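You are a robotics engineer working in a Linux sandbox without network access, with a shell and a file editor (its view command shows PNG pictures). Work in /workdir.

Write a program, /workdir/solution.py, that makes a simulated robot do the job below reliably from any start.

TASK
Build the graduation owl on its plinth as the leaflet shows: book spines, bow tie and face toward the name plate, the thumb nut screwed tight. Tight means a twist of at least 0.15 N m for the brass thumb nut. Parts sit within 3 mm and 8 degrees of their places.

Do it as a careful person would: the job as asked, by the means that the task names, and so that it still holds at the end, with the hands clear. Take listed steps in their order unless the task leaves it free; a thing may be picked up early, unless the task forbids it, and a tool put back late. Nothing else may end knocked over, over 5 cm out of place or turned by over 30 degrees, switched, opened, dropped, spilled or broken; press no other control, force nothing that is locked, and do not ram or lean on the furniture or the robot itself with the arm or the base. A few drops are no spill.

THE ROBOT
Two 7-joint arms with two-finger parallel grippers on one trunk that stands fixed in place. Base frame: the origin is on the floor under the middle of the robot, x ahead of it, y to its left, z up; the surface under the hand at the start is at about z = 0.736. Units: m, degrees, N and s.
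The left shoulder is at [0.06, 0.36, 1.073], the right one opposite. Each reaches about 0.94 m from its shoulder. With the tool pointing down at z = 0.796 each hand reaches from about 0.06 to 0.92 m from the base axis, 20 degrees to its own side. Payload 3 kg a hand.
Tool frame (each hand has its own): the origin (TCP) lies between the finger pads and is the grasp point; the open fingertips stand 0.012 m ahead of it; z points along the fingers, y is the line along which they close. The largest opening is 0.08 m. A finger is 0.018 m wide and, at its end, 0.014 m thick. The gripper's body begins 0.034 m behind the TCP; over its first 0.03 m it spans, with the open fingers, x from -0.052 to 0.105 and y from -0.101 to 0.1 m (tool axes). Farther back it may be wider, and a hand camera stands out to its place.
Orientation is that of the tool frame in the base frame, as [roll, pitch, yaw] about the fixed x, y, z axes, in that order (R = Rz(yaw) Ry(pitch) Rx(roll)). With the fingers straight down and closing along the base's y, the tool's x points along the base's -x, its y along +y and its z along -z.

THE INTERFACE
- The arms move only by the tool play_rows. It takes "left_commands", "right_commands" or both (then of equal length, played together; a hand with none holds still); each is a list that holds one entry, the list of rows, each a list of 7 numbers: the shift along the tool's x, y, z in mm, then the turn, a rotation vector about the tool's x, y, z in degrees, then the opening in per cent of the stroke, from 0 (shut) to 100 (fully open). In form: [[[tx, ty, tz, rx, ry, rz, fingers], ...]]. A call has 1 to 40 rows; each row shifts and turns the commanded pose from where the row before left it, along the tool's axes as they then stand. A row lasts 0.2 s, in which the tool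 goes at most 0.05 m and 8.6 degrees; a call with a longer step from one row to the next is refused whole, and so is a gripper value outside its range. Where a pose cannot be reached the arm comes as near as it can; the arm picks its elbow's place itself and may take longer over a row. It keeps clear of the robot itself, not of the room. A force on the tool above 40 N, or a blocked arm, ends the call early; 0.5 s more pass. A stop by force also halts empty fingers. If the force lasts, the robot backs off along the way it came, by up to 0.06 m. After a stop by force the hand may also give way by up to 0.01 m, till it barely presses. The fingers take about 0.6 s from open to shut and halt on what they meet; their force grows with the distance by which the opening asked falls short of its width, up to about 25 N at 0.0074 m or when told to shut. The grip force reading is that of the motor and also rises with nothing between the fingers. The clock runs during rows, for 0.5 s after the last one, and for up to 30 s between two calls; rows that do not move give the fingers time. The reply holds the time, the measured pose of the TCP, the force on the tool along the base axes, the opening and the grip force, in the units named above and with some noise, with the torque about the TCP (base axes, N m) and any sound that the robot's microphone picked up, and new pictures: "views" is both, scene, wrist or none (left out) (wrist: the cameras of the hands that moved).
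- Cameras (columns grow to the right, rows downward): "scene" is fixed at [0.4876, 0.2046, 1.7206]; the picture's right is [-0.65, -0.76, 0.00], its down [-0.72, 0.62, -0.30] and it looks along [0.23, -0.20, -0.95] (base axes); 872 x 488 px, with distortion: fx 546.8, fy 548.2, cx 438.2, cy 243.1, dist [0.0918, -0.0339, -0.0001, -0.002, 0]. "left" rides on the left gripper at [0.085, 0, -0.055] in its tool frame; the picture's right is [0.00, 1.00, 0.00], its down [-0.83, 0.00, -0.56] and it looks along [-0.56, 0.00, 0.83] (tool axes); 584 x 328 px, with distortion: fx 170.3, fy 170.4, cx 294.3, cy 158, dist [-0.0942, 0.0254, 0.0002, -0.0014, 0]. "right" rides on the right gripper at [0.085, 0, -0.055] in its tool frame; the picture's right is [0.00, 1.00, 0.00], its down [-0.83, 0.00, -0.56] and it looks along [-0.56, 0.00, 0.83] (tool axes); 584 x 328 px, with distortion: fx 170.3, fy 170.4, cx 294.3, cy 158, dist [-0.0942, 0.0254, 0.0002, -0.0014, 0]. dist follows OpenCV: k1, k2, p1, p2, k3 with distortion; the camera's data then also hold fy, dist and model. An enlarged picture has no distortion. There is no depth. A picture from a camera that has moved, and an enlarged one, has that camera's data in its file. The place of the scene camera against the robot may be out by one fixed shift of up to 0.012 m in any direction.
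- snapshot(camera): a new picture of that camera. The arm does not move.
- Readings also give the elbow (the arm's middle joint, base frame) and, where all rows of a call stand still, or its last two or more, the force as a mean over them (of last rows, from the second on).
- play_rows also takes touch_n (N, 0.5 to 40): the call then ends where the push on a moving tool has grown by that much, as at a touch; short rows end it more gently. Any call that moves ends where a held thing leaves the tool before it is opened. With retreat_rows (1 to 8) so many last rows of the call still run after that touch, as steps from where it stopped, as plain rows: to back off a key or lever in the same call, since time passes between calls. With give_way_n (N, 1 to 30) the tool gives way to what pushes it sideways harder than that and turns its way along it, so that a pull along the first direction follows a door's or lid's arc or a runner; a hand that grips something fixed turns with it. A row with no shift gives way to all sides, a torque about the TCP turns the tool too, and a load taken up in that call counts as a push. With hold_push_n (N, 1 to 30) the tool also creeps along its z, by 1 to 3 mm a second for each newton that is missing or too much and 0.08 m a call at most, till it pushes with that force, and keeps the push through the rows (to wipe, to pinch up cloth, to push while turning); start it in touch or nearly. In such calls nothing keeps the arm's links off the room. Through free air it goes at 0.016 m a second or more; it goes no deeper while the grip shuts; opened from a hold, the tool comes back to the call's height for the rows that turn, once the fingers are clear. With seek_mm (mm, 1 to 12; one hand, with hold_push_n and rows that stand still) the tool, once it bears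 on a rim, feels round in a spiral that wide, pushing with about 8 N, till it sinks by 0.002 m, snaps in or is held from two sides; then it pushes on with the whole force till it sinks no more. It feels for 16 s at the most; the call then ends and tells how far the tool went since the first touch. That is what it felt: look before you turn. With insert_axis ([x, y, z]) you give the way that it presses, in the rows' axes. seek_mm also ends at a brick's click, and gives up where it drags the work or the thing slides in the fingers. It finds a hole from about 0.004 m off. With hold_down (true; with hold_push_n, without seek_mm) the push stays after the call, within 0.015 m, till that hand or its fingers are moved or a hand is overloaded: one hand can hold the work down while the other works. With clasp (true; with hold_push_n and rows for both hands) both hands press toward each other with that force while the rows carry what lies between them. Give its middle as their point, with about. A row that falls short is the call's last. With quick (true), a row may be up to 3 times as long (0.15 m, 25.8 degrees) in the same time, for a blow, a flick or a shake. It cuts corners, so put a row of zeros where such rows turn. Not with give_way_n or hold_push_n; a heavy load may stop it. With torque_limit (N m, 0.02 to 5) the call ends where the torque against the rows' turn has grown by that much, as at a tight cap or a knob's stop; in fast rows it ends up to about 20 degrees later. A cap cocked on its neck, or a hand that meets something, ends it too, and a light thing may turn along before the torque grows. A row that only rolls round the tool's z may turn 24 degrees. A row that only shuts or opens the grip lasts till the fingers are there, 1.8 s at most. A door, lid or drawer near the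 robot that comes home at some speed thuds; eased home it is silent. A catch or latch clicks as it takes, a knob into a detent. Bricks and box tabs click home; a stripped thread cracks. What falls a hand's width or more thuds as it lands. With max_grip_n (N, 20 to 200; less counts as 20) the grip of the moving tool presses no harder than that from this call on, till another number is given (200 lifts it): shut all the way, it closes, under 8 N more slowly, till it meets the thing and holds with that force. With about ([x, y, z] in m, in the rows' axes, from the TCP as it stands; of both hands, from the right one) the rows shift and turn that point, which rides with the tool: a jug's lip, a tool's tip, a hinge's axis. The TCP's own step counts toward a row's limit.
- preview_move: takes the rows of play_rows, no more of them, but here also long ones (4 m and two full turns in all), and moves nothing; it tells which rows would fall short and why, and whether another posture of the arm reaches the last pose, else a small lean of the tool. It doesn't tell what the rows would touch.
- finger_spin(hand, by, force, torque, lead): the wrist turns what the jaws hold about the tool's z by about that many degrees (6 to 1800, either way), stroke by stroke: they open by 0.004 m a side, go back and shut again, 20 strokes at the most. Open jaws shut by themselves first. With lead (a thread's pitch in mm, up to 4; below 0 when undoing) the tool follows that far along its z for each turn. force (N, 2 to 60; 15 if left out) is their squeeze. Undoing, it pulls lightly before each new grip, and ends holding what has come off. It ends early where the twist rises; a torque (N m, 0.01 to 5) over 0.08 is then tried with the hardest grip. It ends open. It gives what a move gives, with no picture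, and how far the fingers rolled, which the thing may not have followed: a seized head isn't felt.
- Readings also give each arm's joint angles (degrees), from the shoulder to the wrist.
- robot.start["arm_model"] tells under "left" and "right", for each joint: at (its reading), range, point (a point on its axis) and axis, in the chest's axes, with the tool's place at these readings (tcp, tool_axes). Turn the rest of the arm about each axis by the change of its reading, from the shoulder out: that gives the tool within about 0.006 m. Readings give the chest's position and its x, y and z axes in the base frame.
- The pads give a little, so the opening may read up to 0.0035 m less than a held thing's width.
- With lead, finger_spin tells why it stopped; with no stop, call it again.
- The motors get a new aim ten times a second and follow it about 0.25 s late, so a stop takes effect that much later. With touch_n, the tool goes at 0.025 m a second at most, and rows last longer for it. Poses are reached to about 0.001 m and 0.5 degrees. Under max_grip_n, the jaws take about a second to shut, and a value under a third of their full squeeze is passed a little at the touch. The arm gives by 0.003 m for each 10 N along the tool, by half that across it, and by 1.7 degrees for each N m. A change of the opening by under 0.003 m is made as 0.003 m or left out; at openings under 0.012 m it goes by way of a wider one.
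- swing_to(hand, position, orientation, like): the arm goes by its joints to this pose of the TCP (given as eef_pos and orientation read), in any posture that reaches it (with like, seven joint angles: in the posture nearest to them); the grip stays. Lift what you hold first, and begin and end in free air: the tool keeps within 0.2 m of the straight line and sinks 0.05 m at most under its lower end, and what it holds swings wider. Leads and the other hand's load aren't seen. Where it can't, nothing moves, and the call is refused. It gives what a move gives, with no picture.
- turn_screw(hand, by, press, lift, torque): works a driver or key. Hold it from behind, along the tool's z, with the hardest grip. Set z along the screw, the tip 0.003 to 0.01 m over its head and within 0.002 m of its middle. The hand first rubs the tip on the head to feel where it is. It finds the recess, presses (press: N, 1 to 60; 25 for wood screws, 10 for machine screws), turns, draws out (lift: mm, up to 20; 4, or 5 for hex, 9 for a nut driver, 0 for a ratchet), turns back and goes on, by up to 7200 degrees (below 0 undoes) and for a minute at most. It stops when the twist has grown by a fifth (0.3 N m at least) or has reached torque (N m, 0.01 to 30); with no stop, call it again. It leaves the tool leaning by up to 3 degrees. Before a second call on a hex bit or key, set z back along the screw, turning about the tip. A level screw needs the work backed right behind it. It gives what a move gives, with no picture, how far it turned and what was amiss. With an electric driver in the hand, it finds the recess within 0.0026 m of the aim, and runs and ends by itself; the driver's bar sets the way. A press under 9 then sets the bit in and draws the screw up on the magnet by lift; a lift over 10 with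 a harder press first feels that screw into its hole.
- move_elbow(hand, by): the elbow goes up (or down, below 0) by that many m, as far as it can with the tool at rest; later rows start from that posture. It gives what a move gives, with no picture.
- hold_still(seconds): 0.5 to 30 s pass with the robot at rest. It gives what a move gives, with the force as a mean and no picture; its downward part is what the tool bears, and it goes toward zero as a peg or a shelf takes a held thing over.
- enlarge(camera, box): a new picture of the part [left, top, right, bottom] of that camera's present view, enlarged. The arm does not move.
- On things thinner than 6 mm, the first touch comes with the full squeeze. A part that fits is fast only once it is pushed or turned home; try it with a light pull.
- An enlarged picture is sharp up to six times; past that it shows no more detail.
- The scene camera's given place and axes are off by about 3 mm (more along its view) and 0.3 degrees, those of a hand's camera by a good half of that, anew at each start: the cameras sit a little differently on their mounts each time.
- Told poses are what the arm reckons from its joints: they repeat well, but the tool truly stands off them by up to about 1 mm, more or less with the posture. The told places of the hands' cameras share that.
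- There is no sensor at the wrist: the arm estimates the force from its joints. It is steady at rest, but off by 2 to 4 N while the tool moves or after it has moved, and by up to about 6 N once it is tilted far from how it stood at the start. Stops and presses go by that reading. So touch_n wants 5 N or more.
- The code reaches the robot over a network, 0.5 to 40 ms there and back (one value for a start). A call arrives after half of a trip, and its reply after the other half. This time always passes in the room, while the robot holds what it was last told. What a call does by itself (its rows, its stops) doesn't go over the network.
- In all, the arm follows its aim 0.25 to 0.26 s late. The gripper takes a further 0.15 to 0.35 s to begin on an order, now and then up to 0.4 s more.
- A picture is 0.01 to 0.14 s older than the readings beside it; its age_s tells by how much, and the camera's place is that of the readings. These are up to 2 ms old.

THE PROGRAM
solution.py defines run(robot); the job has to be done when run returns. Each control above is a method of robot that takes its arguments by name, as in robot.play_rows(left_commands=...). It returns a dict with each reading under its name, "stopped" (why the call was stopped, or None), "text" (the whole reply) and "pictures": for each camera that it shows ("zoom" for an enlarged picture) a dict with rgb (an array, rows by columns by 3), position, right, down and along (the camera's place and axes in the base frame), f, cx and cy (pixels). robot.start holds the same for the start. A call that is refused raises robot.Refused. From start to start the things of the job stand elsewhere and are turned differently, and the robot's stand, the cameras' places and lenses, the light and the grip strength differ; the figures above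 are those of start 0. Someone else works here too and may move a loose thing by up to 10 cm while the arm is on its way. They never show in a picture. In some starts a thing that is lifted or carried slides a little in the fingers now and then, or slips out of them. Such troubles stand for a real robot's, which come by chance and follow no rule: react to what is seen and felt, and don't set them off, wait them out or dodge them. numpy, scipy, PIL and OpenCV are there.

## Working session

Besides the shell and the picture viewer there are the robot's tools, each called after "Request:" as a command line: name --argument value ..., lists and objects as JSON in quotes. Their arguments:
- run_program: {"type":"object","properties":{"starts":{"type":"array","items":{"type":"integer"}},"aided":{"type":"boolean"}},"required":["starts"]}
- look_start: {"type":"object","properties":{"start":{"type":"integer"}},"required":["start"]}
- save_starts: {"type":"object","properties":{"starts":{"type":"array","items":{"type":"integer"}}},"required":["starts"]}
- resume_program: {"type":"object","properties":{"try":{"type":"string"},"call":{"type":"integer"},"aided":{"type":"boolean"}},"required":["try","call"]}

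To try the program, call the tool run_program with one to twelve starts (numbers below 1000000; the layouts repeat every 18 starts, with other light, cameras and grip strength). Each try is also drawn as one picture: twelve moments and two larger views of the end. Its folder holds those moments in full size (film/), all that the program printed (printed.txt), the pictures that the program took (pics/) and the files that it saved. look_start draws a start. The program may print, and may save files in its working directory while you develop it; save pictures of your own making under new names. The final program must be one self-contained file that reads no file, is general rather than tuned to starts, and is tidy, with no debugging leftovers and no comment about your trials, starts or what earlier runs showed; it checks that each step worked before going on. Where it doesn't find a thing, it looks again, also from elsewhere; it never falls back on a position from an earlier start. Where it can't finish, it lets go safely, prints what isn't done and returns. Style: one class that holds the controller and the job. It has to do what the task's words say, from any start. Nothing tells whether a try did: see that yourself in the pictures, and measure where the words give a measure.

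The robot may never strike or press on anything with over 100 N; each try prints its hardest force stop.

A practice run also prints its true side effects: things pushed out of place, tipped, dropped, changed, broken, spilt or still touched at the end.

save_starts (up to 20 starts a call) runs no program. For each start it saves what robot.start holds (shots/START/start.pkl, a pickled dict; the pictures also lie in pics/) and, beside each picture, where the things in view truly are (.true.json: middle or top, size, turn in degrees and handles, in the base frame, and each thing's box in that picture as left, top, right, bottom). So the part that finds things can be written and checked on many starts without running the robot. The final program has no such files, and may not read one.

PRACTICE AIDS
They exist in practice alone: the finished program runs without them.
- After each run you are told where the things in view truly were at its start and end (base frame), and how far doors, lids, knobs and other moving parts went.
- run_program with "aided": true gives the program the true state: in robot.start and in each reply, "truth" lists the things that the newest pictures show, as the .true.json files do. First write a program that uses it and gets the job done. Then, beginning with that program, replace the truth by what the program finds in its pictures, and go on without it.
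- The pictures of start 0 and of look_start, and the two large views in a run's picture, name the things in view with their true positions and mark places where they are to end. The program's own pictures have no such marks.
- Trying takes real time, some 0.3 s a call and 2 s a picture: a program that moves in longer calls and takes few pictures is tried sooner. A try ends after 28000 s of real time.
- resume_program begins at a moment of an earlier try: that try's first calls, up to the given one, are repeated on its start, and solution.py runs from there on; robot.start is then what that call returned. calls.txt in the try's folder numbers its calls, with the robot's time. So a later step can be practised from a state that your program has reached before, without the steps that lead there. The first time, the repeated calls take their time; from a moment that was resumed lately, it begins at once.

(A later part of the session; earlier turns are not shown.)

```bash
cd /workdir && ls && wc -l src/*.py && cat src/f_job.py
```

```text
__pycache__
build.sh
dev.py
lib.py
owl.py
pics
runs
shots
solution.py
src
start0
tmp
   319 src/a_geom.py
    87 src/b_view.py
   172 src/c_see.py
   151 src/d_find.py
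   222 src/e_plan.py
   911 src/f_job.py
  1862 total


# ---------------------------------------------------------------- the job

STATIONS = [[(0.55, 0.33), (0.68, 0.2), (0.55, -0.28), (0.68, -0.08), (0.55, 0.02)],
            [(0.72, -0.24), (0.52, -0.12), (0.73, 0.07), (0.52, 0.16), (0.72, 0.34), (0.58, 0.48)]]
POST_MARKS = [box(6, 6, (176, POST)) * MM, box(55, 42, (0, 14)) * MM]  # what to zoom in on
SLOT_MARKS = [box(22, 12, (52.5, 53)) * MM]
HOOK_MARKS = [box(24, (-42, -18), (58.5, 59)) * MM]
STILL = [0.0] * 6
TOUCH = 9  # N
SNUG, TWIST = 0.05, 0.18  # N m: the nut has come down; it is tight, with a margin
PITCH, FLAT = 1, 45  # mm a turn of the thread; degrees from one flat of the nut to the next
AWKWARD = 40  # the cost of a plan above which things are rearranged first


class OwlBuilder:
    """Moves the arms, keeps track of the things and builds the owl. A step that fails raises RuntimeError."""

    def __init__(self, robot):
        self.robot, self.reading, self.troubles = robot, robot.start, (RuntimeError, robot.Refused)
        self.chest = shift(*robot.start["chest position"])
        self.arms = {hand: Record(model=model, shoulder=self.chest[:3, 3] + model["point"][1], aim=self.tool(hand),
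                                  jaws=80, picture=None, mount=None, offset=np.zeros(3), tint=None)
                     for hand, model in robot.start["arm_model"].items() if hand in HANDS}
        self.known = {}  # poses of the things
        self.built = {}  # poses of the mounted parts on the plinth
        self.handled = set()  # things that have been in a hand
        self.suspects = set()  # things that have been looked for anew in this step
        self.tried = Counter()  # how often each grip has been tried in this step
        self.owl = SHAPES["plinth"]  # the plinth and the mounted parts as one shape
        self.tight = False
        self.held = None
        self.table = None
        self.wall = 0.55  # the room is free at least this far to the left
        self.sites = []  # places where the table is known to be, since things have lain there
        self.clutter = np.zeros((0, 3))
        self.seats = dict(SEATS)

    # ------------------------------------------------------------ moving

    def tool(self, hand):
        pose = shift(*self.reading[hand + "_eef_pos"])
        pose[:3, :3] = Rotation.from_euler("xyz", self.reading[hand + "_orientation"], degrees=True).as_matrix()
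        return pose

    def opening(self, hand):
        return self.reading[hand + "_opening"] / MM

    def effort(self, hand, tools):
        return strain(hand, self.arms[hand].shoulder, tools, self.wall)

    def play(self, hand, rows, **options):
        """Plays rows of shifts and turns, with the opening that the fingers are meant to have."""
        rows = [[float(value) for value in (*row, self.arms[hand].jaws / 0.8)] for row in rows]
        for first in range(0, len(rows), 40):
            self.reading = self.robot.play_rows(**{hand + "_commands": [rows[first:first + 40]]}, **options)
            if self.reading["stopped"]:
                break

    def follow(self, hand, path, pace=45, **options):
        """Moves a hand along poses, by at most pace millimetres a row. Tells whether it got there."""
        arm = self.arms[hand]
        poses = [blend(arm.aim, self.tool(hand), 0.5) if len(path) else arm.aim]
        for goal in path:
            start, (way, angle) = poses[-1], gap(poses[-1], goal)
            count = int(max(way / (pace * MM), angle / 8.4)) + 1
            poses += [blend(start, goal, (k + 1) / count) for k in range(count)]
        steps = [inv(a) @ b for a, b in zip(poses, poses[1:])]
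        self.play(hand, [[*step[:3, 3] / MM, *rotvec(step)] for step in steps] + [STILL] * 2)
        arrived = not self.reading["stopped"] and near(self.tool(hand), poses[-1], 4 * MM, 3)
        arm.aim = poses[-1] if arrived else self.tool(hand)
        if self.held:
            self.note(self.held.name, self.tool(self.held.hand) @ self.held.pose)
            if "left the tool" in str(self.reading["stopped"]) or self.opening(self.held.hand) < 0.5 * self.held.width:
                name, self.held = self.held.name, None
                self.forget(name)
                raise RuntimeError(f"the {name} has slipped out of the hand")
        return arrived

    def reach(self, hand, path, **options):
        if not self.follow(hand, path, **options):
            raise RuntimeError(f"the {hand} hand did not get there ({self.reading['stopped'] or 'out of reach'})")

    def set_jaws(self, hand, opening):
        self.arms[hand].jaws = min(opening, 80)
        for _ in range(3):
            before = self.opening(hand)
            self.follow(hand, [])
            if min(abs(self.opening(hand) - other) for other in (before, self.arms[hand].jaws)) < 1.5:
                return

    def arm_at(self, hand, tool, opening):
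        return [(hand_shape(min(round(opening), 80)), tool), (FOREARM, forearm_pose(self.arms[hand].shoulder, tool))]

    def headroom(self, hand, tools, margin=12 * MM):
        """For each tool pose, the lowest height over it at which the arm and its load are clear."""
        if not self.table:
            return np.full(len(tools), HIGH)
        cloud, load = self.cloud(self.held and self.held.name), [self.held] * bool(self.held)
        opening = max(self.opening(hand), self.arms[hand].jaws)
        return np.array([tool[2, 3] + max(0, rise_needed(
            self.arm_at(hand, tool, opening) + [(SHAPES[held.name], tool @ held.pose) for held in load],
            cloud, self.table.z, margin)) for tool in tools])

    def toil(self, hand, way):
        """What it costs an arm to follow tool poses from its present posture."""
        miss, spare, elbows = rehearse(self.arms[hand].model, self.reading[hand + "_joint angles"], inv(self.chest) @ way)
        joints = np.array([placed(self.chest, elbows), way[:, :3, 3], way[:, :3, 3] - 0.207 * way[:, :3, 2]])
        crowded = crowding(hand, joints, self.wall).max(0)
        if crowded.max() > max(1.2, crowded[0] + 0.1):
            return np.inf
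        return len(way) / 15 + miss.max() / (3 * MM) + max(0, 10 - spare.min()) / 4

    def best_way(self, hand, goal):
        """The easiest of a few ways from where a hand is to a pose, and its cost."""
        options = []
        for way in swings(self.tool(hand), goal):
            bowed = way.copy()
            bowed[:, :2, 3] += (np.sin(np.linspace(0, np.pi, len(way)))[:, None] ** 2
                                * ((0.62, 0.2 * SIDE[hand]) - way[len(way) // 2, :2, 3]))
            options += [(self.toil(hand, way[::2]), way), (self.toil(hand, bowed[::2]) + 1 + 40 / len(way), bowed)]
            if options[0][0] < 2.5:
                break
        return min(options, key=lambda option: option[0])

    def travel(self, hand, goal):
        """Takes a hand to a pose over all that is in the way; the other hand makes room."""
        if goal is not PARK[hand]:
            self.park(OTHER[hand])
        cost, way = self.best_way(hand, goal)
        if cost > 10:
            self.unwind(hand)
            cost, way = self.best_way(hand, goal)
        if cost > 30:
            raise RuntimeError(f"the {hand} hand has no free way")
        floor = ndimage.maximum_filter1d(self.headroom(hand, way), 5)
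        way[:, 2, 3] = np.minimum(np.maximum.accumulate(floor), np.maximum.accumulate(floor[::-1])[::-1])
        self.reach(hand, [way[0], *way[::2], way[-1], goal], pace=40 if way[:, 1, 3].max() < self.wall - 0.16 else 20)
        self.raise_elbow(hand)

    def unwind(self, hand):
        """Lifts a hand and swings its arm back into the posture that it started in."""
        self.follow(hand, [shift(z=HIGH + 0.03 - self.tool(hand)[2, 3]) @ self.tool(hand)])
        if self.tool(hand)[2, 3] > HIGH - 0.04:
            self.reading = self.robot.swing_to(hand=hand, position=[0.56, 0.22 * SIDE[hand], HIGH + 0.03],
                                               orientation=[180, 0, 180], like=self.arms[hand].model["at"])
            self.arms[hand].aim = self.tool(hand)

    def raise_elbow(self, hand):
        """Brings an elbow that has swung far to a side back up, while the wrist is well bent."""
        angles = np.array(self.reading[hand + "_joint angles"])
        points = kinematics(self.arms[hand].model, angles)[1]
        line, elbow = points[4] - points[1], points[3] - points[1]
        if unit(np.cross(line, elbow)) @ unit(np.cross(line, Z)) < 0.9 and angles[5] > 35:
            with suppress(self.robot.Refused):
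                self.reading = self.robot.move_elbow(hand=hand, by=0.25)
            self.follow(hand, [self.arms[hand].aim])

    def park(self, hand):
        if not near(self.tool(hand), PARK[hand], 0.02, 10):
            self.travel(hand, PARK[hand])

    # ------------------------------------------------------------ looking

    def things(self, *but):
        return [(SHAPES[name], pose) for name, pose in self.known.items() if name not in but]

    def single_out(self, name):
        """The shape of a loose thing, and all the other things; the plinth takes its parts along."""
        return (self.owl, self.things(name, *self.built)) if name == "plinth" else (SHAPES.get(name), self.things(name))

    def cloud(self, but):
        """The tops of all that is on the table but for one loose thing."""
        return np.vstack([summit(self.single_out(but)[1]), self.clutter])

    def view(self, hand, picture, palette=PALETTE):
        arm, tool = self.arms[hand], self.tool(hand)
        screens = [(fingers_shape(round(self.opening(hand))), tool)]
        return make_view(picture, tool[:3, :3] @ arm.offset, screens, arm.tint, palette)

    def overview(self, hand, sharp=True):
        """All that a hand's camera sees."""
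        tiles = [self.robot.enlarge(camera=hand, box=[x, y, x + 220, y + 124])["pictures"]["zoom"]
                 for y in (0, 112) for x in (0, 182, 364) if sharp]
        return self.view(hand, panorama(self.robot.snapshot(camera=hand)["pictures"][hand], tiles))

    def pixels(self, hand, tool, points):
        """Where points lie in the whole picture of a hand's camera, for a pose of its tool."""
        arm = self.arms[hand]
        rays = placed(inv(tool @ shift(*arm.offset) @ arm.mount), points)
        rays[:, 2] = np.maximum(rays[:, 2], 0.4 * norm(rays, axis=1))
        return lens(arm.picture, rays)

    def zoom(self, hand, points, palette=GLARE):
        """An enlarged view of the surroundings of some points."""
        size = np.array(self.arms[hand].picture["rgb"].shape[1::-1])
        pixels = np.clip(self.pixels(hand, self.tool(hand), points), 0, size)
        extent = size * np.clip(((np.ptp(pixels, axis=0) * 1.1 + 16) / size).max(), 0.17, 1)
        corner = np.clip((pixels.min(0) + pixels.max(0) - extent) / 2, 0, size - extent)
        frame = [int(value) for value in (*corner, *(corner + extent))]
        picture = self.robot.enlarge(camera=hand, box=frame)["pictures"]["zoom"]
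        view = self.view(hand, dict(picture, rgb=unclipped(picture["rgb"])), palette)
        if "mortarboard" in self.known and norm(self.known["mortarboard"][:3, 3] - points.mean(0)) < 0.06:
            match_exposure(view, self.overview(hand, sharp=False))  # close up, black would pass for grey
        return view

    def close_up(self, hand, name, palette=GLARE):
        return self.zoom(hand, placed(self.known[name], SHAPES[name].corners), palette)

    def calibrate(self, hand):
        """Learns how a camera sits on its hand from where it sees the fingertips."""
        arm = self.arms[hand]
        self.set_jaws(hand, 24)
        arm.picture, tool = self.robot.snapshot(camera=hand)["pictures"][hand], self.tool(hand)
        camera = np.eye(4)
        camera[:3] = np.transpose([arm.picture[key] for key in ("right", "down", "along", "position")])
        arm.mount, arm.tint = inv(tool) @ camera, make_view(panorama(arm.picture)).tint
        pads = pad_shape(self.opening(hand))
        view = self.zoom(hand, placed(tool, pads.corners))
        view.screens = []
        seen, share = max((fit(pads, tool @ at(0, y, z), [view], (3, 3, 3, 0.01, 0.01, 0.01), reach=3 * MM)
                           for y in (-2, 0, 2) for z in (-2, 0, 2)), key=lambda pair: pair[1])
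        if share > 0.2:
            arm.offset = -(inv(tool) @ seen)[:3, 3]
        self.set_jaws(hand, 80)

    def note(self, name, pose):
        """Keeps a measured pose; the mounted parts go with the plinth."""
        self.known[name] = pose
        if name in self.built:
            self.built[name] = inv(self.known["plinth"]) @ pose
        self.known.update({part: self.known["plinth"] @ seat for part, seat in self.built.items()})

    def forget(self, name):
        for lost in [name, *(self.built if name == "plinth" else ())]:
            self.known.pop(lost, None)

    def shift_table(self, rise):
        """Corrects the height of the table and of what rests on it."""
        for name, pose in list(self.known.items()):
            if abs(placed(pose, SHAPES[name].corners)[:, 2].min() - self.table.z) < 0.1 * MM:
                self.note(name, shift(z=rise) @ pose)
        self.table.z += rise

    def survey(self, *wanted):
        """Looks over the table till the wanted things are found, from more places if need be."""
        views = []
        for stations in STATIONS:
            for x, y in stations:
                hand = self.held.hand if self.held else "left" if y > 0.05 else "right"
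                if np.isfinite(self.effort(hand, shift(x, y, HIGH) @ DOWN)):
                    self.arms[hand].jaws = 0 if self.held else 80
                    self.travel(hand, shift(x, y, HIGH) @ DOWN)
                    if self.arms[hand].picture is None:
                        self.calibrate(hand)
                    views.append(self.overview(hand))
                    views[-1].screens += [(SHAPES[self.held.name], self.known[self.held.name])] if self.held else []
            height = self.table.z if self.table else table_height(views)
            if height is None:
                continue
            self.table = map_table(views, height)
            doubtful = self.identify(views)
            self.note_room(doubtful)
            for name in doubtful:
                self.examine(name)
            if all(name in self.known for name in ("plinth", *wanted)):
                return
        if "plinth" not in self.known:
            raise RuntimeError("the plinth is not to be seen")

    def identify(self, views):
        """Finds the things in views of the table. Gives those that want a closer look."""
        doubtful = []
        for name in set(self.known) - {"leaflet", self.held and self.held.name, *self.built}:
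            (form, others), pose = self.single_out(name), self.known[name]
< truncated lines 297-634 >
...lf.things(name), (1, 1, 1, 1, 1, 2))[0] < FAINT:
            raise RuntimeError(f"the {name} has just been moved")
        if "book" in name and abs(self.known[name][2, 3] - self.table.z) < 5 * MM:
            self.shift_table(self.known[name][2, 3] - self.table.z)
        self.note(name, settle(name, self.known[name], self.table.z))
        self.tried[hand, id(grip)] += 1
        self.reach(hand, [at(z=height) @ self.known[name] @ grip.pose for height in (30, 0)], touch_n=TOUCH)
        return True

    def pick(self, name, hand, grip):
        """Grips a thing and lifts it."""
        if not self.approach(name, hand, grip):
            return
        pose = self.known[name]
        self.set_jaws(hand, 0)
        if abs(self.opening(hand) + 1 - grip.width) > 5:
            raise RuntimeError(f"the fingers did not close on the {name} as they should")
        prior = inv(self.tool(hand)) @ pose
        self.held = Record(name=name, hand=hand, width=grip.width, prior=prior, pose=prior, quality=SURE)
        self.handled.add(name)
        self.table.bare |= widen(relief([(SHAPES[name], pose)], self.table.z + 5 * MM), 5 * MM) > 0
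        self.reach(hand, [at(z=20) @ pose @ grip.pose], pace=8)
        self.check_grasp()

    def lower(self, goal, height, touch=TOUCH):
        """Brings the held thing gently to a height in millimetres over a pose, or till it touches.
        Gives the height that it got to."""
        self.follow(self.held.hand, [at(z=height) @ goal @ inv(self.held.pose)], touch_n=touch)
        return (self.known[self.held.name][2, 3] - goal[2, 3]) / MM

    def hover(self, goal, height):
        """Holds the thing in the hand exactly over a pose."""
        self.travel(self.held.hand, at(z=height + 6) @ goal @ inv(self.held.pose))
        for _ in range(4):
            steady = self.check_grasp()
            self.reach(self.held.hand, [at(z=height) @ goal @ inv(self.held.pose)], pace=5)
            if steady:
                return

    def release(self):
        """Opens the fingers and lifts the hand off the thing."""
        held, self.held = self.held, None
        self.set_jaws(held.hand, held.width + 11)
        self.reach(held.hand, [at(z=45) @ self.tool(held.hand)], pace=15)

    def put_down(self, goal):
        """Sets the held thing on the table."""
        name = self.held.name
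        self.hover(goal, 8)
        if self.lower(goal, 0) > 4:
            raise RuntimeError(f"something is in the way of the {name}")
        self.release()
        self.note(name, goal)

    def insert(self, base, seat, marks, entry, depth):
        """Lowers the held part to its seat on another thing. It meets that thing at a height entry
        over the seat, and has found its way in once it is lower by depth; both in millimetres."""
        held = self.held
        for _ in range(4):
            self.sight(at(z=entry + 5) @ self.known[base] @ seat, base, marks)
            goal = self.known[base] @ seat
            self.hover(goal, entry + 4)
            stop = self.fall(held.hand, goal @ inv(held.pose), held.width, self.cloud(held.name)) / MM
            inside = max(entry - depth, stop)
            if self.lower(goal, inside) < inside + 2 and self.check_grasp():
                self.lower(goal, stop)
                self.release()
                self.known[held.name] = goal
                return
            self.reach(held.hand, [at(z=entry + 12) @ goal @ inv(held.pose)], pace=10)
        raise RuntimeError(f"the {held.name} does not go onto the {base}")

    def screw_on(self, seat):
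        """Sets the held nut on the end of the thread and screws it down."""
        self.sight(at(z=14) @ self.known["plinth"] @ seat, "plinth", POST_MARKS)
        goal = self.known["plinth"] @ seat
        self.hover(goal, 12)
        self.lower(goal, 6, 5)
        hand, self.held, self.known["nut"] = self.held.hand, None, goal
        self.tighten(hand)

    def tighten(self, hand):
        """Screws the nut between the fingers down till it has borne the twist asked for twice."""
        self.spin_down(hand)
        twists = []
        while sum(twist > TWIST for twist in twists) < 2:
            if len(twists) == 8:
                raise RuntimeError("the nut does not get tight")
            twists.append(self.nip_up(hand))
            self.follow_owl(hand)
        self.tight = True
        self.reach(hand, [at(z=35) @ self.tool(hand)], pace=15)

    def spin_down(self, hand):
        """Spins the nut till its twist rises twice running or the owl turns along."""
        arm, stops = self.arms[hand], 0
        for _ in range(12):
            self.reading = self.robot.finger_spin(hand=hand, by=40 if stops else 450, force=15, torque=SNUG, lead=PITCH)
            arm.aim, arm.jaws = self.tool(hand), 36
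            stops = (stops + 1) * ("twist" in self.reading["text"])
            if self.follow_owl(hand) > 30 or stops == 2:
                return
            over = self.known["nut"][:3, 3] + 16.5 * MM * Z
            self.follow(hand, [shift(*(over - arm.aim[:3, 3])) @ level(arm.aim @ DOWN) @ DOWN])
        raise RuntimeError("the nut does not come down the thread")

    def nip_up(self, hand):
        """Turns the nut on by one flat while the fingertips, on both sides of the tassel's cord, press
        the owl to the table. Gives the twist that the nut bore."""
        starts = [self.known["tassel"] @ at(z=12) @ turn(Z, yaw + FLAT / 2) @ DOWN for yaw in (0, 180)]
        start = min(starts, key=lambda tool: sum(self.best_way(hand, tool @ turn(Z, by))[0] for by in (0, FLAT)))
        self.travel(hand, at(z=25) @ start)
        self.reach(hand, [at(z=6) @ start], touch_n=TOUCH)
        self.follow(hand, [start], pace=4)
        self.play(hand, [[0, 0, 4, 0, 0, 0]] * 2)
        twists = []
        for self.arms[hand].jaws, rows in ((0, [[0, 0, 0, 0, 0, FLAT / 6]] * 6), (36, [STILL])):
            self.play(hand, [STILL] * 3 + rows)
            twists.append(self.reading[hand + "_wrist_torque"][2])
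        self.play(hand, [[0, 0, 0, 0, 0, -4], STILL, [0, 0, -18, 0, 0, 0]])  # rubs the board back on its play
        self.arms[hand].aim = self.tool(hand)
        return twists[0] - twists[1]

    def follow_owl(self, hand):
        """Measures the owl anew under a hand that works on its nut. Gives the degrees that it has turned."""
        before, nut = self.known["plinth"], [(SHAPES["nut"], self.known["nut"])]
        views = [self.overview(hand, sharp=False), self.close_up(hand, "mortarboard")]
        guesses = [before @ turn(Z, yaw) for yaw in range(0, 360, 5)]
        guess = max(guesses, key=lambda pose: agreement(self.owl, pose, views, nut, 50)[0])
        self.note("plinth", level(fit(self.owl, guess, views, (4, 4, 0.1, 0.1, 0.1, 5), nut, 6 * MM)[0]))
        self.known["nut"] = self.known["plinth"] @ OWL["nut"]
        return gap(before, self.known["plinth"])[1]

    def mount(self, goal):
        """Puts the held part in its place on the owl and checks it there."""
        name, hand, seat = self.held.name, self.held.hand, inv(self.known["plinth"]) @ goal
        if "wing" in name:
            self.insert("body", inv(OWL["body"]) @ seat, SLOT_MARKS, 14, 8)
        elif name == "nut":
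            self.screw_on(seat)
        else:
            self.insert("plinth", seat, POST_MARKS, POST - seat[2, 3] / MM, 27)
        self.measure(name, [self.close_up(hand, name)], (1, 1, 3, 3, 3, 5))
        if not self.accept(name):
            raise RuntimeError(f"the {name} does not sit in its place")

    def accept(self, name):
        """Counts a part as mounted if it was last seen in its place."""
        middle = shift(*SHAPES[name].middle * ("wing" in name))
        place = inv(self.known["plinth"]) @ self.known[name] @ middle
        for seat in SEATS[name]:
            if near(place, seat @ middle, 3.5 * MM, PLAY.get(name, 7)) and (self.tight or name != "nut"):
                self.built[name] = seat
                self.note("plinth", self.known["plinth"])
                self.owl = joined([(SHAPES["plinth"], np.eye(4))] + [(SHAPES[part], self.built[part]) for part in self.built])
                return True
        return False

    def set_aside(self):
        """Lays the held thing on a free spot as it hangs in the hand."""
        name, hand, pose = self.held.name, self.held.hand, self.known[self.held.name]
        drop = self.table.z - placed(pose, SHAPES[name].corners)[:, 2].min()
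        goals = [shift(*(spot - pose[:2, 3]), drop) @ pose for spot in self.free_spots(name, 8)]
        costs = [self.effort(hand, tool) + self.elbow_room(hand, tool, self.held.width, self.cloud(name))[0]
                 for tool in (at(z=5) @ goal @ inv(self.held.pose) for goal in goals)]
        goal = goals[int(np.argmin(costs))]
        self.travel(hand, at(z=40) @ goal @ inv(self.held.pose))
        self.lower(goal, 0, 6)
        self.release()
        self.forget(name)

    def recover(self):
        """Gets the hands clear after a failed step."""
        for hand in HANDS:
            if not self.held and not self.arms[hand].jaws:
                self.set_jaws(hand, self.opening(hand) + 10)
            if self.tool(hand)[2, 3] < HIGH - 0.06:
                self.follow(hand, [at(z=50) @ self.tool(hand)], pace=15)
        if self.held and self.held.quality < FAINT:
            self.set_aside()

    # ------------------------------------------------------------ the steps

    def add(self, name):
        """Brings a part to its place, by way of other places if it has to be gripped anew."""
        for _ in range(12):
            if name not in self.known:
                raise RuntimeError(f"the {name} is not to be seen")
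            if not self.held and self.accept(name):
                return
            move = self.plan(name, [self.known["plinth"] @ seat for seat in self.seats[name]])
            if move.cost > AWKWARD and self.rearrange(name):
                continue
            if not np.isfinite(move.cost):
                raise RuntimeError(f"no grip takes the {name} to its place")
            if not self.held and name == "nut" and near(self.known[name], move.goal, 12 * MM, 180):
                if self.approach(name, move.hand, move.grip):
                    self.tighten(move.hand)
            elif not self.held:
                self.pick(name, move.hand, move.grip)
            elif move.last:
                return self.mount(move.goal)
            elif placed(move.goal, SHAPES[name].corners)[:, 2].min() < self.table.z + MM:
                self.put_down(move.goal)
            else:
                self.insert("stand", inv(self.known["stand"]) @ move.goal, HOOK_MARKS, 14, 8)
        raise RuntimeError(f"the {name} could not be gripped well")

    def rearrange(self, name):
        """Makes a part easier to mount by moving the plinth or the part. Tells whether anything was moved."""
        self.tried["rearranging"] += 1
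        if self.tried["rearranging"] > 5:
            return False
        if self.held:
            self.set_aside()
            return True
        return "head" not in self.built and self.bring_in_reach(*set(SEATS) - set(self.built)) or self.slide_out(name)

    def bring_in_reach(self, *names):
        """Turns or moves the plinth by its post if the places of some parts are hard to reach. Tells whether it did."""
        here, cloud = self.known["plinth"], self.cloud("plinth")
        spots = [here[:2, 3] - (back, 0) for back in (0, 0.02, 0.04)] + self.free_spots("plinth", 4)
        places = [here] + [place for spot in spots for place in turned_about("plinth", spot, self.table.z, [np.eye(4)])
                           if rise_needed([(SHAPES["plinth"], place)], cloud, 0, 8 * MM) <= 0]
        costs = np.array([10 + 30 * gap(place, here)[0] + gap(place, here)[1] / 60
                          + 4 * (rise_needed([(SHAPES["plinth"], place)], cloud, 0, 30 * MM) > 0) for place in places])
        costs[0] = 0
        for name in set(names) & set(self.known):
            grips = seating_grips(name)
            ends = self.rate(grips, np.array(places) @ OWL[name]) + [grip.cost for grip in grips] * 2
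            costs += np.minimum((ends + np.minimum(self.rate(grips, self.known[name]), 4)).min(1), 100)
        for best in np.argsort(costs)[:6]:
            if not best:
                break
            for _ in range(6):
                move = self.plan("plinth", [places[best]])
                if not np.isfinite(move.cost):
                    break
                if not self.held:
                    self.pick("plinth", move.hand, move.grip)
                    continue
                self.put_down(move.goal)
                if move.last:
                    return True
        return False

    def pair_wings(self, *wings):
        """Settles which wing goes to which side, and first."""
        if not all(wing in self.known for wing in wings):
            raise RuntimeError("a wing is not to be seen")
        costs = np.minimum([[self.plan(wing, [self.known["plinth"] @ seat]).cost for seat in SEATS[wing]]
                            for wing in wings], 100)
        sides = (0, 1) if np.trace(costs) <= np.trace(costs[::-1]) else (1, 0)
        order = np.argsort(costs[(0, 1), sides])
        self.known.update(zip(wings, [self.known[wings[k]] for k in order]))
        self.seats.update(zip(wings, [[SEATS["wing"][sides[k]]] for k in order]))

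    def persist(self, step, *names):
        """Tries a step on some parts several times, with a new look at everything in between."""
        self.suspects.clear()
        self.tried.clear()
        for attempt in range(7):
            try:
                if attempt:
                    self.recover()
                    self.survey(*names)
                return step(*names)
            except self.troubles as trouble:
                print(f"Trouble: {trouble}.")
        raise RuntimeError("a step failed too often")

    def withdraw(self):
        """Lays down what is still in a hand and takes both hands away."""
        with suppress(*self.troubles):
            self.recover()
            if self.held:
                self.set_aside()
        for hand in HANDS:
            with suppress(*self.troubles):
                self.park(hand)

    def build(self):
        parts = list(SEATS)
        with suppress(*self.troubles):
            self.persist(self.survey, *parts)
            for stage in (parts[:4], parts[4:]):
                self.persist(self.bring_in_reach, *stage)
                if "wing" in stage:
                    self.persist(self.pair_wings, *stage[:2])
                for name in stage:
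                    self.persist(self.add, name)
        self.withdraw()
        missing = [name for name in parts if name not in self.built]
        print(f"Not done: {', '.join(missing)}." if missing else "The owl is built and its nut is tight.")


def run(robot):
    OwlBuilder(robot).build()
```

```bash
cd /workdir && cat src/a_geom.py src/b_view.py
```

```text
"""Builds the graduation owl on its plinth.

Every thing is a union of painted convex solids. The hand cameras find the things by
their colours and measure them by their edges; a planner picks grips, with regrips where
they are needed; each part is measured in the hand, set down and checked in its place.
Poses are 4 x 4 matrices in metres; shapes are written in millimetres, angles in degrees.
"""
import itertools
from collections import Counter
from contextlib import suppress
from functools import lru_cache
from types import SimpleNamespace as Record

import cv2
import numpy as np
from numpy.linalg import inv, norm
from scipy import ndimage
from scipy.spatial import ConvexHull
from scipy.spatial.transform import Rotation

MM = 1e-3
X, Y, Z = np.eye(3)
HANDS = ("left", "right")
POST, SLOT = 197, 17  # height of the post; a wing's slot from the body's middle
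TAB, BRIDGE = -15.5, 43.6  # a wing's tab from its plate; height of the underside of its bridge

# Hue and its spread, least and most saturation, least and most brightness (the table's is 1).
COLOURS = {
    "red": (1, 9, 0.28, 1, 0.1, 9), "green": (136, 18, 0.16, 0.8, 0.1, 9),
    "blue": (213, 8, 0.28, 0.9, 0.1, 9), "pages": (40, 14, 0.12, 0.33, 0.15, 9),
    "indigo": (233, 10, 0.21, 0.6, 0.08, 9), "belly": (229, 14, 0.1, 0.24, 0.4, 9),
    "orange": (31, 7, 0.5, 0.9, 0.2, 9), "eye": (27, 16, 0.1, 0.5, 0.05, 9),
    "tan": (26, 6, 0.24, 0.55, 0.2, 9), "white": (40, 999, 0, 0.13, 0.6, 9),
    "black": (0, 999, 0, 0.22, 0.14, 0.58), "brass": (40, 8, 0.5, 1, 0.08, 9),
    "yellow": (43, 10, 0.48, 1, 0.2, 9), "brown": (20, 8, 0.17, 0.58, 0.12, 0.95),
    "plate": (41, 7, 0.35, 0.9, 0.12, 9), "wood": (31, 6, 0.28, 0.66, 0.3, 9),
    "paper": (30, 35, 0.025, 0.16, 0.85, 9), "pad": (0, 999, 0, 0.3, 0, 0.45),
    "steel": (0, 999, 0, 0.15, 0.45, 9), "table": (0, 999, 0, 0.1, 0.5, 9),
    "hole": (0, 1, 9, 9, 9, 9), "any": (0, 1, 9, 9, 9, 9),
}
PAINT = {name: number for number, name in enumerate(COLOURS)}
PALETTE = np.array(list(COLOURS.values()), np.float32)
GLARE = PALETTE * np.float32([1, 1.4, 0.5, 1, 0.5, 1.6])  # the same, allowing for sheen and shade close up


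# ---------------------------------------------------------------- poses

def shift(x=0.0, y=0.0, z=0.0):
    pose = np.eye(4)
    pose[:3, 3] = x, y, z
    return pose


def at(x=0.0, y=0.0, z=0.0):
    """A shift in millimetres."""
    return shift(x * MM, y * MM, z * MM)


def turn(axis, degrees=1.0):
    pose = np.eye(4)
    pose[:3, :3] = cv2.Rodrigues(np.radians(degrees) * np.asarray(axis, float))[0]
    return pose


def rotvec(pose):
    return Rotation.from_matrix(pose[..., :3, :3]).as_rotvec(degrees=True)


def gap(a, b):
    """Distance and angle between two poses."""
    cosine = ((a[..., :3, :3] * b[..., :3, :3]).sum((-1, -2)) - 1) / 2
    return (norm(a[..., :3, 3] - b[..., :3, 3], axis=-1),
            np.degrees(np.arccos(np.clip(cosine, -1, 1))))


def near(a, b, distance, degrees):
    way, angle = gap(a, b)
    return (way < distance) & (angle < degrees)


def blend(a, b, share):
    pose = a @ turn(rotvec(inv(a) @ b), share)
    pose[:3, 3] += share * (b[:3, 3] - a[:3, 3])
    return pose


def placed(pose, points):
    return points @ np.swapaxes(pose[..., :3, :3], -1, -2) + pose[..., None, :3, 3]


def unit(vectors):
    return vectors / (norm(vectors, axis=-1, keepdims=True) + 1e-12)


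def dot(a, b):
    return (a * b).sum(-1)


def level(pose):
    """The nearest upright pose."""
    return shift(*pose[:3, 3]) @ turn(Z, np.degrees(np.arctan2(pose[1, 0], pose[0, 0])))


# ---------------------------------------------------------------- shapes

def box(x, y, z):
    """Corners of a box; each side is a half width or a (low, high) pair."""
    return np.array(list(itertools.product(*[s if np.ndim(s) else (-s, s) for s in (x, y, z)])), float)


def lathe(profile, sides=24):
    """Points of a solid of revolution about z, from (radius, height) pairs."""
    angles = np.arange(sides) * 2 * np.pi / sides
    return np.array([(r * np.cos(a), r * np.sin(a), z) for r, z in profile for a in angles])


def solid(paint, points, pitch=1.5):
    """A convex solid: its planes, points all over its skin and, every pitch (0: none), a point on
    its edges with the edge's direction and the normals of the faces that meet there."""
    points = np.asarray(points, float) * MM
    hull = ConvexHull(points)
    faces, rim = hull.equations, []
    for face, (corners, neighbours) in enumerate(zip(hull.simplices, hull.neighbors)):
        for k, other in enumerate(neighbours):
            if pitch and other > face and faces[face, :3] @ faces[other, :3] < 0.9999:
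                a, b = points[np.delete(corners, k)]
                count = int(round(norm(b - a) / (pitch * MM)))
                rim += [(a + (b - a) * (i + 0.5) / count, unit(b - a), faces[face, :3], faces[other, :3])
                        for i in range(count)]
    skin, spacing = [], np.clip(np.ptp(points, axis=0).max() / 25, 2.5 * MM, 7 * MM)
    for corners in points[hull.simplices]:
        count = int(norm(corners - np.roll(corners, 1, 0), axis=1).max() / spacing) + 1
        i, j = np.tril_indices(count + 1)
        skin.append(np.c_[count - i, i - j, j] @ corners / count)
    planes = faces[np.unique(faces.round(5) + 0.0, axis=0, return_index=True)[1]]
    return Record(paint=PAINT[paint], corners=points[hull.vertices], planes=planes,
                  rim=np.reshape(rim, (-1, 4, 3)), skin=np.vstack(skin), volume=hull.volume)


def shape(*solids):
    corners = np.vstack([s.corners for s in solids])
    middle = (corners.min(0) + corners.max(0)) / 2
    return Record(solids=solids, corners=corners[ConvexHull(corners).vertices], middle=middle,
                  radius=norm(corners - middle, axis=1).max(),
                  planes=np.vstack([s.planes for s in solids]).astype(np.float32),
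                  ends=np.cumsum([0] + [len(s.planes) for s in solids]),
                  rim=np.vstack([s.rim for s in solids]), skin=np.vstack([s.skin for s in solids]))


def joined(things):
    """One shape made of (shape, pose) pairs."""
    return shape(*[solid(list(PAINT)[piece.paint], placed(pose, piece.corners) / MM, 3 * bool(len(piece.rim)))
                   for form, pose in things for piece in form.solids])


def bore(height):
    """The square hole for the post, drawn as a plug."""
    return solid("hole", box(5.33, 5.33, (-0.05, height + 0.05)), 0.7)


def book_shape(paint, x, y):
    return shape(solid(paint, box(x, y, (14, 16))), solid(paint, box(x, y, (0, 2)), 4),
                 solid(paint, box(x, (-y, 2.7 - y), (2, 14))),
                 solid("pages", box(x - 1.5, (2.7 - y, y - 1.5), (2, 14)), 0), bore(16))


def body_shape():
    profile = [(20.5, 0), (24.9, 7), (26.8, 16), (27.5, 26), (26.3, 40), (23.1, 52)]
    radii, heights = np.transpose(profile)
    x, z = (lathe([(1, 0), (0.7, 0), (0.35, 0)], 16)[:, :2] * (18.8, 21.6) + (0, 26)).T
    belly = np.c_[x, -np.sqrt((np.interp(z, heights, radii) + 0.7) ** 2 - x ** 2), z]
    return shape(solid("indigo", lathe(profile, 32), 2), solid("belly", belly, 4), bore(52),
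                 *[solid("orange", box(4.5, (-27, -18), (0, 5)) + 8.5 * side * X, 0) for side in (1, -1)],
                 *[solid("hole", box(1.8, 5.3, (50, 52.05)) + SLOT * side * X, 0.7) for side in (1, -1)])


def head_shape():
    profile = [(19, 0), (25.2, 6), (27.4, 14), (27.5, 24), (26, 33), (20.1, 40)]
    eye = lathe([(11.5, -21), (11.5, -28.3)], 16)[:, [0, 2, 1]] + 22 * Z
    return shape(solid("indigo", lathe(profile, 32), 2), bore(40),
                 *[solid("eye", placed(turn(Z, 24 * side), eye), 3) for side in (1, -1)],
                 solid("orange", [(-4, -26, 15), (4, -26, 15), (0, -26, 8), (0, -34, 12)], 0))


def wing_shape():
    half = np.array([(2.1, 0.2), (11.9, 10.4), (17.9, 29.4), (13.5, 44.6), (10.5, 46.5)])
    outline = np.vstack([half, half * (-1, 1)])
    bevel = (outline - (0, 23)) * (0.953, 0.964) + (0, 23)
    plate = [(side * x, y, z) for side in (1, -1) for x, edge in ((2.6, outline), (3.4, bevel)) for y, z in edge]
    tab = np.vstack([box(1.5, 5, (32.6, BRIDGE)), box(0.9, 4.4, (29.5, 29.5))]) + TAB * X
    return shape(solid("tan", plate, 1), solid("tan", box((TAB - 1.5, -3.4), 5, (BRIDGE, 46.3)), 0.7),
                 solid("tan", tab, 0.7))


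def collar_shape():
    loop = np.vstack([box((2.9, 2.9), (-27.5, -23.7), (3.9, 8.1)), box((14, 14), (-27.5, -23.7), (0, 12))])
    return shape(solid("red", box(2.9, (-28.4, -13.3), (3.4, 8.6))), bore(12),
                 solid("white", lathe([(13.6, 0), (13.6, 12)], 32)),
                 *[solid("red", loop * (side, 1, 1)) for side in (1, -1)])


def board_shape():
    return shape(solid("black", box(27.9, 27.9, (12, 16))), solid("black", lathe([(18.5, 0), (18.5, 12)]), 3),
                 bore(16))


def tassel_shape():
    return shape(solid("brass", lathe([(10.4, 0), (10.4, 6)]), 1),
                 solid("any", lathe([(3.5, -0.05), (3.5, 6.05)], 16), 1),
                 solid("yellow", lathe([(2, 10), (2, 43)], 12)[:, [2, 1, 0]] + 3 * Z),
                 solid("yellow", lathe([(3, -5), (5.1, 3), (1.5, 5.5)], 12) + 46.5 * X, 3),
                 solid("yellow", lathe([(5.1, -26), (5.5, -9), (3, -5)], 12) + 46.5 * X, 3))


def plinth_shape():
    return shape(solid("brown", box(54.7, 42.1, (0, 14)), 3), solid("plate", box(30, (-43, -42), (1.5, 12)), 0),
                 solid("any", box(5, 5, (14, 176)), 3),
                 solid("any", np.vstack([box(5, 5, (176, 176)), box(2.8, 2.8, (180, 180))]), 1),
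                 solid("brass", lathe([(2.95, 180), (2.95, 195.6), (2, POST)], 16), 0.7))


def stand_shape():
    towers = [np.array((SLOT * side, -30, 0)) for side in (1, -1)]
    return shape(solid("wood", box(37.3, 64.6, (0, 8.5)), 3), solid("wood", box(22.5, (-41.8, -18.2), (8.5, 40)), 3),
                 solid("wood", lathe([(8.9, 8.5), (8.9, 46)], 16) + (-20, 35, 0), 3),
                 *[solid("wood", box(5.95, 9.4, (40, 58)) + tower, 1) for tower in towers],
                 *[solid("any", box(2.9, 6.3, (57, 58.05)) + tower, 1) for tower in towers])


def leaflet_shape():
    return shape(solid("paper", np.vstack([box(210, (0, 2), (0, 0)), box(210, (143, 145), (262, 262))]), 6))


@lru_cache(None)
def hand_shape(opening):
    """The gripper with its camera in the tool's axes, for an opening in millimetres."""
    y = opening / 2
    pad = box(9.5, (y, y + 14.5), (-6.5, 12))
    finger = np.vstack([box(10.5, (y + 8, y + 16), (-6, -6)), box(10.5, (y + 12, y + 26), (-34, -22))])
    pieces = [piece * (1, side, 1) for piece in (pad, finger) for side in (1, -1)] + [
        np.vstack([box(18, 102, (-34, -34)), box(29, 106, (-111, -100))]), box((-52, -28), 17, (-82, -46)),
        [(x, s, -z) for x, z in ((75, 63), (96, 51.5), (111, 70), (91, 83)) for s in (-14, 14)],
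        np.vstack([box((25, 25), 6, (-104, -91)), box((80, 80), 6, (-82, -71))]),
        lathe([(46, -111), (46, -250)], 12), box(22, (-95, -40), (-150, -112))]
    return shape(*[solid("any", piece, 0) for piece in pieces])


@lru_cache(None)
def fingers_shape(opening):
    """As much of the gripper as its own camera sees."""
    return shape(*hand_shape(opening).solids[:5])


def pad_shape(opening):
    """The faces of the two fingertips that the hand's camera sees, by which it is calibrated."""
    y = opening / 2
    form = shape(*[solid(paint, box((0, 9.8), (y + a, y + b), (-6.4, 9.1)) * (1, side, 1), 0.5)
                   for side in (1, -1) for paint, a, b in (("pad", 0, 9.3), ("steel", 9.3, 14.2))])
    x, across, z = form.rim[:, 0].T / MM
    form.rim = form.rim[(x > 9.7) & (abs(across) > y + 2) & (z > -5)]
    return form


def resting_poses(form):
    """The ways in which a shape can lie on a table at height zero, the upright one first."""
    matter = [s for s in form.solids if s.paint < PAINT["hole"]]
    centre = np.average([s.corners.mean(0) for s in matter], 0, [s.volume for s in matter])
    faces = ConvexHull(form.corners).equations
    height = -(faces @ np.r_[centre, 1])
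    feet = centre + faces[:, :3] * height[:, None]
    stable = (feet @ faces[:, :3].T + faces[:, 3]).max(1) < 1e-6
    downs = [-Z]
    for down in faces[stable][np.argsort(height[stable]), :3]:
        if max(np.dot(downs, down)) < 0.9:
            downs.append(down)
    poses = [turn(unit(np.cross(down, -Z) + 1e-6 * Y), np.degrees(np.arccos(-down[2]))) for down in downs]
    return [shift(z=-placed(pose, form.corners)[:, 2].min()) @ pose for pose in poses]


def cast(things, origin, rays):
    """Casts rays at (shape, pose) pairs: how far each gets, in its own length, and the paint
    (-1: nothing) and the normal that it meets."""
    reach = np.full(len(rays), np.inf)
    paint, normal = np.full(len(rays), -1), np.zeros((len(rays), 3))
    for form, pose in things:
        start, ways = (origin - pose[:3, 3]) @ pose[:3, :3], rays @ pose[:3, :3]
        along = unit(ways) @ (form.middle - start)
        close = np.flatnonzero(norm(form.middle - start) ** 2 - along ** 2 < form.radius ** 2)
        if not len(close):
            continue
        slope = form.planes[:, :3] @ ways[close].T.astype(np.float32) + np.float32(1e-12)
        meet = -(form.planes @ np.r_[start, 1]).astype(np.float32)[:, None] / slope
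        enter, leave = np.where(slope < 0, meet, 0), np.where(slope < 0, np.inf, meet)
        for piece, a, b in zip(form.solids, form.ends, form.ends[1:]):
            first = enter[a:b].max(0)
            hit = np.flatnonzero((first > 0) & (first < leave[a:b].min(0)) & (first < reach[close]))
            reach[close[hit]], paint[close[hit]] = first[hit], piece.paint
            normal[close[hit]] = piece.planes[enter[a:b, hit].argmax(0), :3] @ pose[:3, :3].T
    return reach, paint, normal


SHAPES = {
    "leaflet": leaflet_shape(), "plinth": plinth_shape(), "stand": stand_shape(),
    "red book": book_shape("red", 42, 27.9), "green book": book_shape("green", 38, 26.9),
    "blue book": book_shape("blue", 34, 25.9), "body": body_shape(), "head": head_shape(),
    "mortarboard": board_shape(), "tassel": tassel_shape(),
    "nut": shape(solid("brass", lathe([(12.45, 0), (12.45, 10.9), (8.95, 14.9)]), 1)),
    "collar": collar_shape(), "wing": wing_shape(),
}
SHAPES["second wing"] = SHAPES["wing"]
FIXTURES = ("leaflet", "plinth", "stand")
RESTS = {name: [np.eye(4)] if name in FIXTURES else resting_poses(form) for name, form in SHAPES.items()}
LOOK_ALIKE = {"plinth": 180, "red book": 180, "green book": 180, "blue book": 180, "body": 180, "head": 90}
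SYMMETRY = {"mortarboard": 90, "nut": 15}
PEG = at(-20, 35, 46)  # the tassel's place on the stand

CELL = 2.5 * MM
GRID = np.dstack(np.mgrid[0.35:1.15:CELL, -0.65:0.8:CELL])
FAINT, FOUND, SURE = 0.55, 0.75, 1.05  # grades of a fit


# ---------------------------------------------------------------- pictures

def lens(picture, rays):
    """Pixels of a camera's whole, distorted picture for rays in the camera's axes."""
    x, y = rays[..., 0] / rays[..., 2], rays[..., 1] / rays[..., 2]
    k1, k2, p1, p2, k3 = picture.get("dist", np.zeros(5))
    r2 = x * x + y * y
    radial = 1 + r2 * (k1 + r2 * (k2 + r2 * k3))
    x, y = (x * radial + 2 * p1 * x * y + p2 * (r2 + 2 * x * x),
            y * radial + 2 * p2 * x * y + p1 * (r2 + 2 * y * y))
    return np.stack([picture["f"] * x + picture["cx"], picture.get("fy", picture["f"]) * y + picture["cy"]], -1)


def sample(image, pixels):
    """Values of an image at an array of pixel positions; zero outside of it."""
    grid = pixels.reshape(-1, pixels.shape[-2], 2).astype(np.float32)
    return cv2.remap(image, grid, None, cv2.INTER_LINEAR).reshape(pixels.shape[:-1] + image.shape[2:])


def unclipped(rgb):
    """Gives back some of their red to warm colours that are overexposed."""
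    red, green, blue = np.moveaxis(np.float32(rgb), -1, 0)
    clipped = (red > max(215, 0.93 * np.percentile(red, 99.9))) & (green > 1.07 * blue)
    return np.dstack([np.maximum(red, clipped * (green + 0.85 * (green - blue))), green, blue])


def panorama(whole, tiles=()):
    """A camera's whole picture without distortion, sharpened by enlarged tiles of it."""
    f = 360 if tiles else 170
    size, centre = (int(3.9 * f), int(1.75 * f)), np.array([1.95, 0.98]) * f
    v, u = np.mgrid[:size[1], :size[0]].astype(np.float32)
    rays = np.stack([u - centre[0], v - centre[1], np.full_like(u, f)], -1).astype(np.float32)
    plain = unclipped(sample(whole["rgb"], lens(whole, rays)))
    total, weight = plain * 1e-3, np.full(u.shape, 1e-3, np.float32)
    for tile in tiles:
        scale = f / tile["f"]
        warp = np.c_[np.eye(2) * scale, centre - scale * np.array([tile["cx"], tile["cy"]])]
        rgb = cv2.warpAffine(unclipped(tile["rgb"]), warp, size, borderMode=cv2.BORDER_REPLICATE)
        share = cv2.warpAffine(np.outer(*map(np.bartlett, tile["rgb"].shape[:2])).astype(np.float32), warp, size)
        fair = (share[::4, ::4] > 0) & (rgb[::4, ::4].max(-1) < 245)
        if fair.any():
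            gain = np.median((plain[::4, ::4][fair] + 1) / (rgb[::4, ::4][fair] + np.float32(1)), axis=0)
            total += rgb * (share[..., None] * gain)
            weight += share
    return dict(whole, rgb=total / weight[..., None], f=f, cx=centre[0], cy=centre[1])


def make_view(picture, offset=0.0, screens=(), tint=None, palette=PALETTE):
    """A picture without distortion, scaled so that the grey of the table is 1. offset corrects the
    camera's place, screens are (shape, pose) pairs in front of it, tint is its usual colour cast."""
    rgb = np.asarray(picture["rgb"], np.float32)
    some = cv2.blur(rgb, (3, 3))[::4, ::4].reshape(-1, 3) + 1
    chroma = np.log(some[:, ::2] / some[:, 1:2])
    usable = (some.min(1) > 45) & (some.max(1) < 250)
    windows = (0.25, 0.15, 0.1, 0.06, 0.06) if tint is None else (0.08, 0.06)
    tint, grey = np.array([-0.03, 0.03]) if tint is None else tint, 190
    for window in windows:
        plain = usable & (norm(chroma - tint, axis=1) < window)
        if plain.mean() > 0.03:
            tint, grey = np.median(chroma[plain], axis=0), np.median(some[plain, 1])
    white = np.float32(grey * np.exp([tint[0], 0, tint[1]]))
    return Record(rgb=rgb / white, tint=tint, position=np.add(picture["position"], offset), f=picture["f"],
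                  axes=np.array([picture[k] for k in ("right", "down", "along")]),
                  centre=np.array([picture["cx"], picture["cy"]]), size=np.array(rgb.shape[1::-1]),
                  screens=list(screens), palette=palette, maps={})


def project(view, points):
    local = (points - view.position) @ view.axes.T
    return local[..., :2] / np.maximum(local[..., 2:], 1e-3) * view.f + view.centre


def rays_at(view, pixels):
    return np.c_[(pixels - view.centre) / view.f, np.ones(len(pixels))] @ view.axes


def match_exposure(view, whole):
    """Gives an enlarged view the brightness that the same part has in the whole view."""
    pixels = np.argwhere(np.ones(view.size // 12)) * 12 + 6
    there = project(whole, view.position + rays_at(view, pixels))
    view.rgb *= np.median(sample(whole.rgb, there[None])) / np.median(sample(view.rgb, pixels[None]))


def within(view, pixels, margin=1):
    return ((pixels > margin) & (pixels < view.size - 1 - margin)).all(-1)
```

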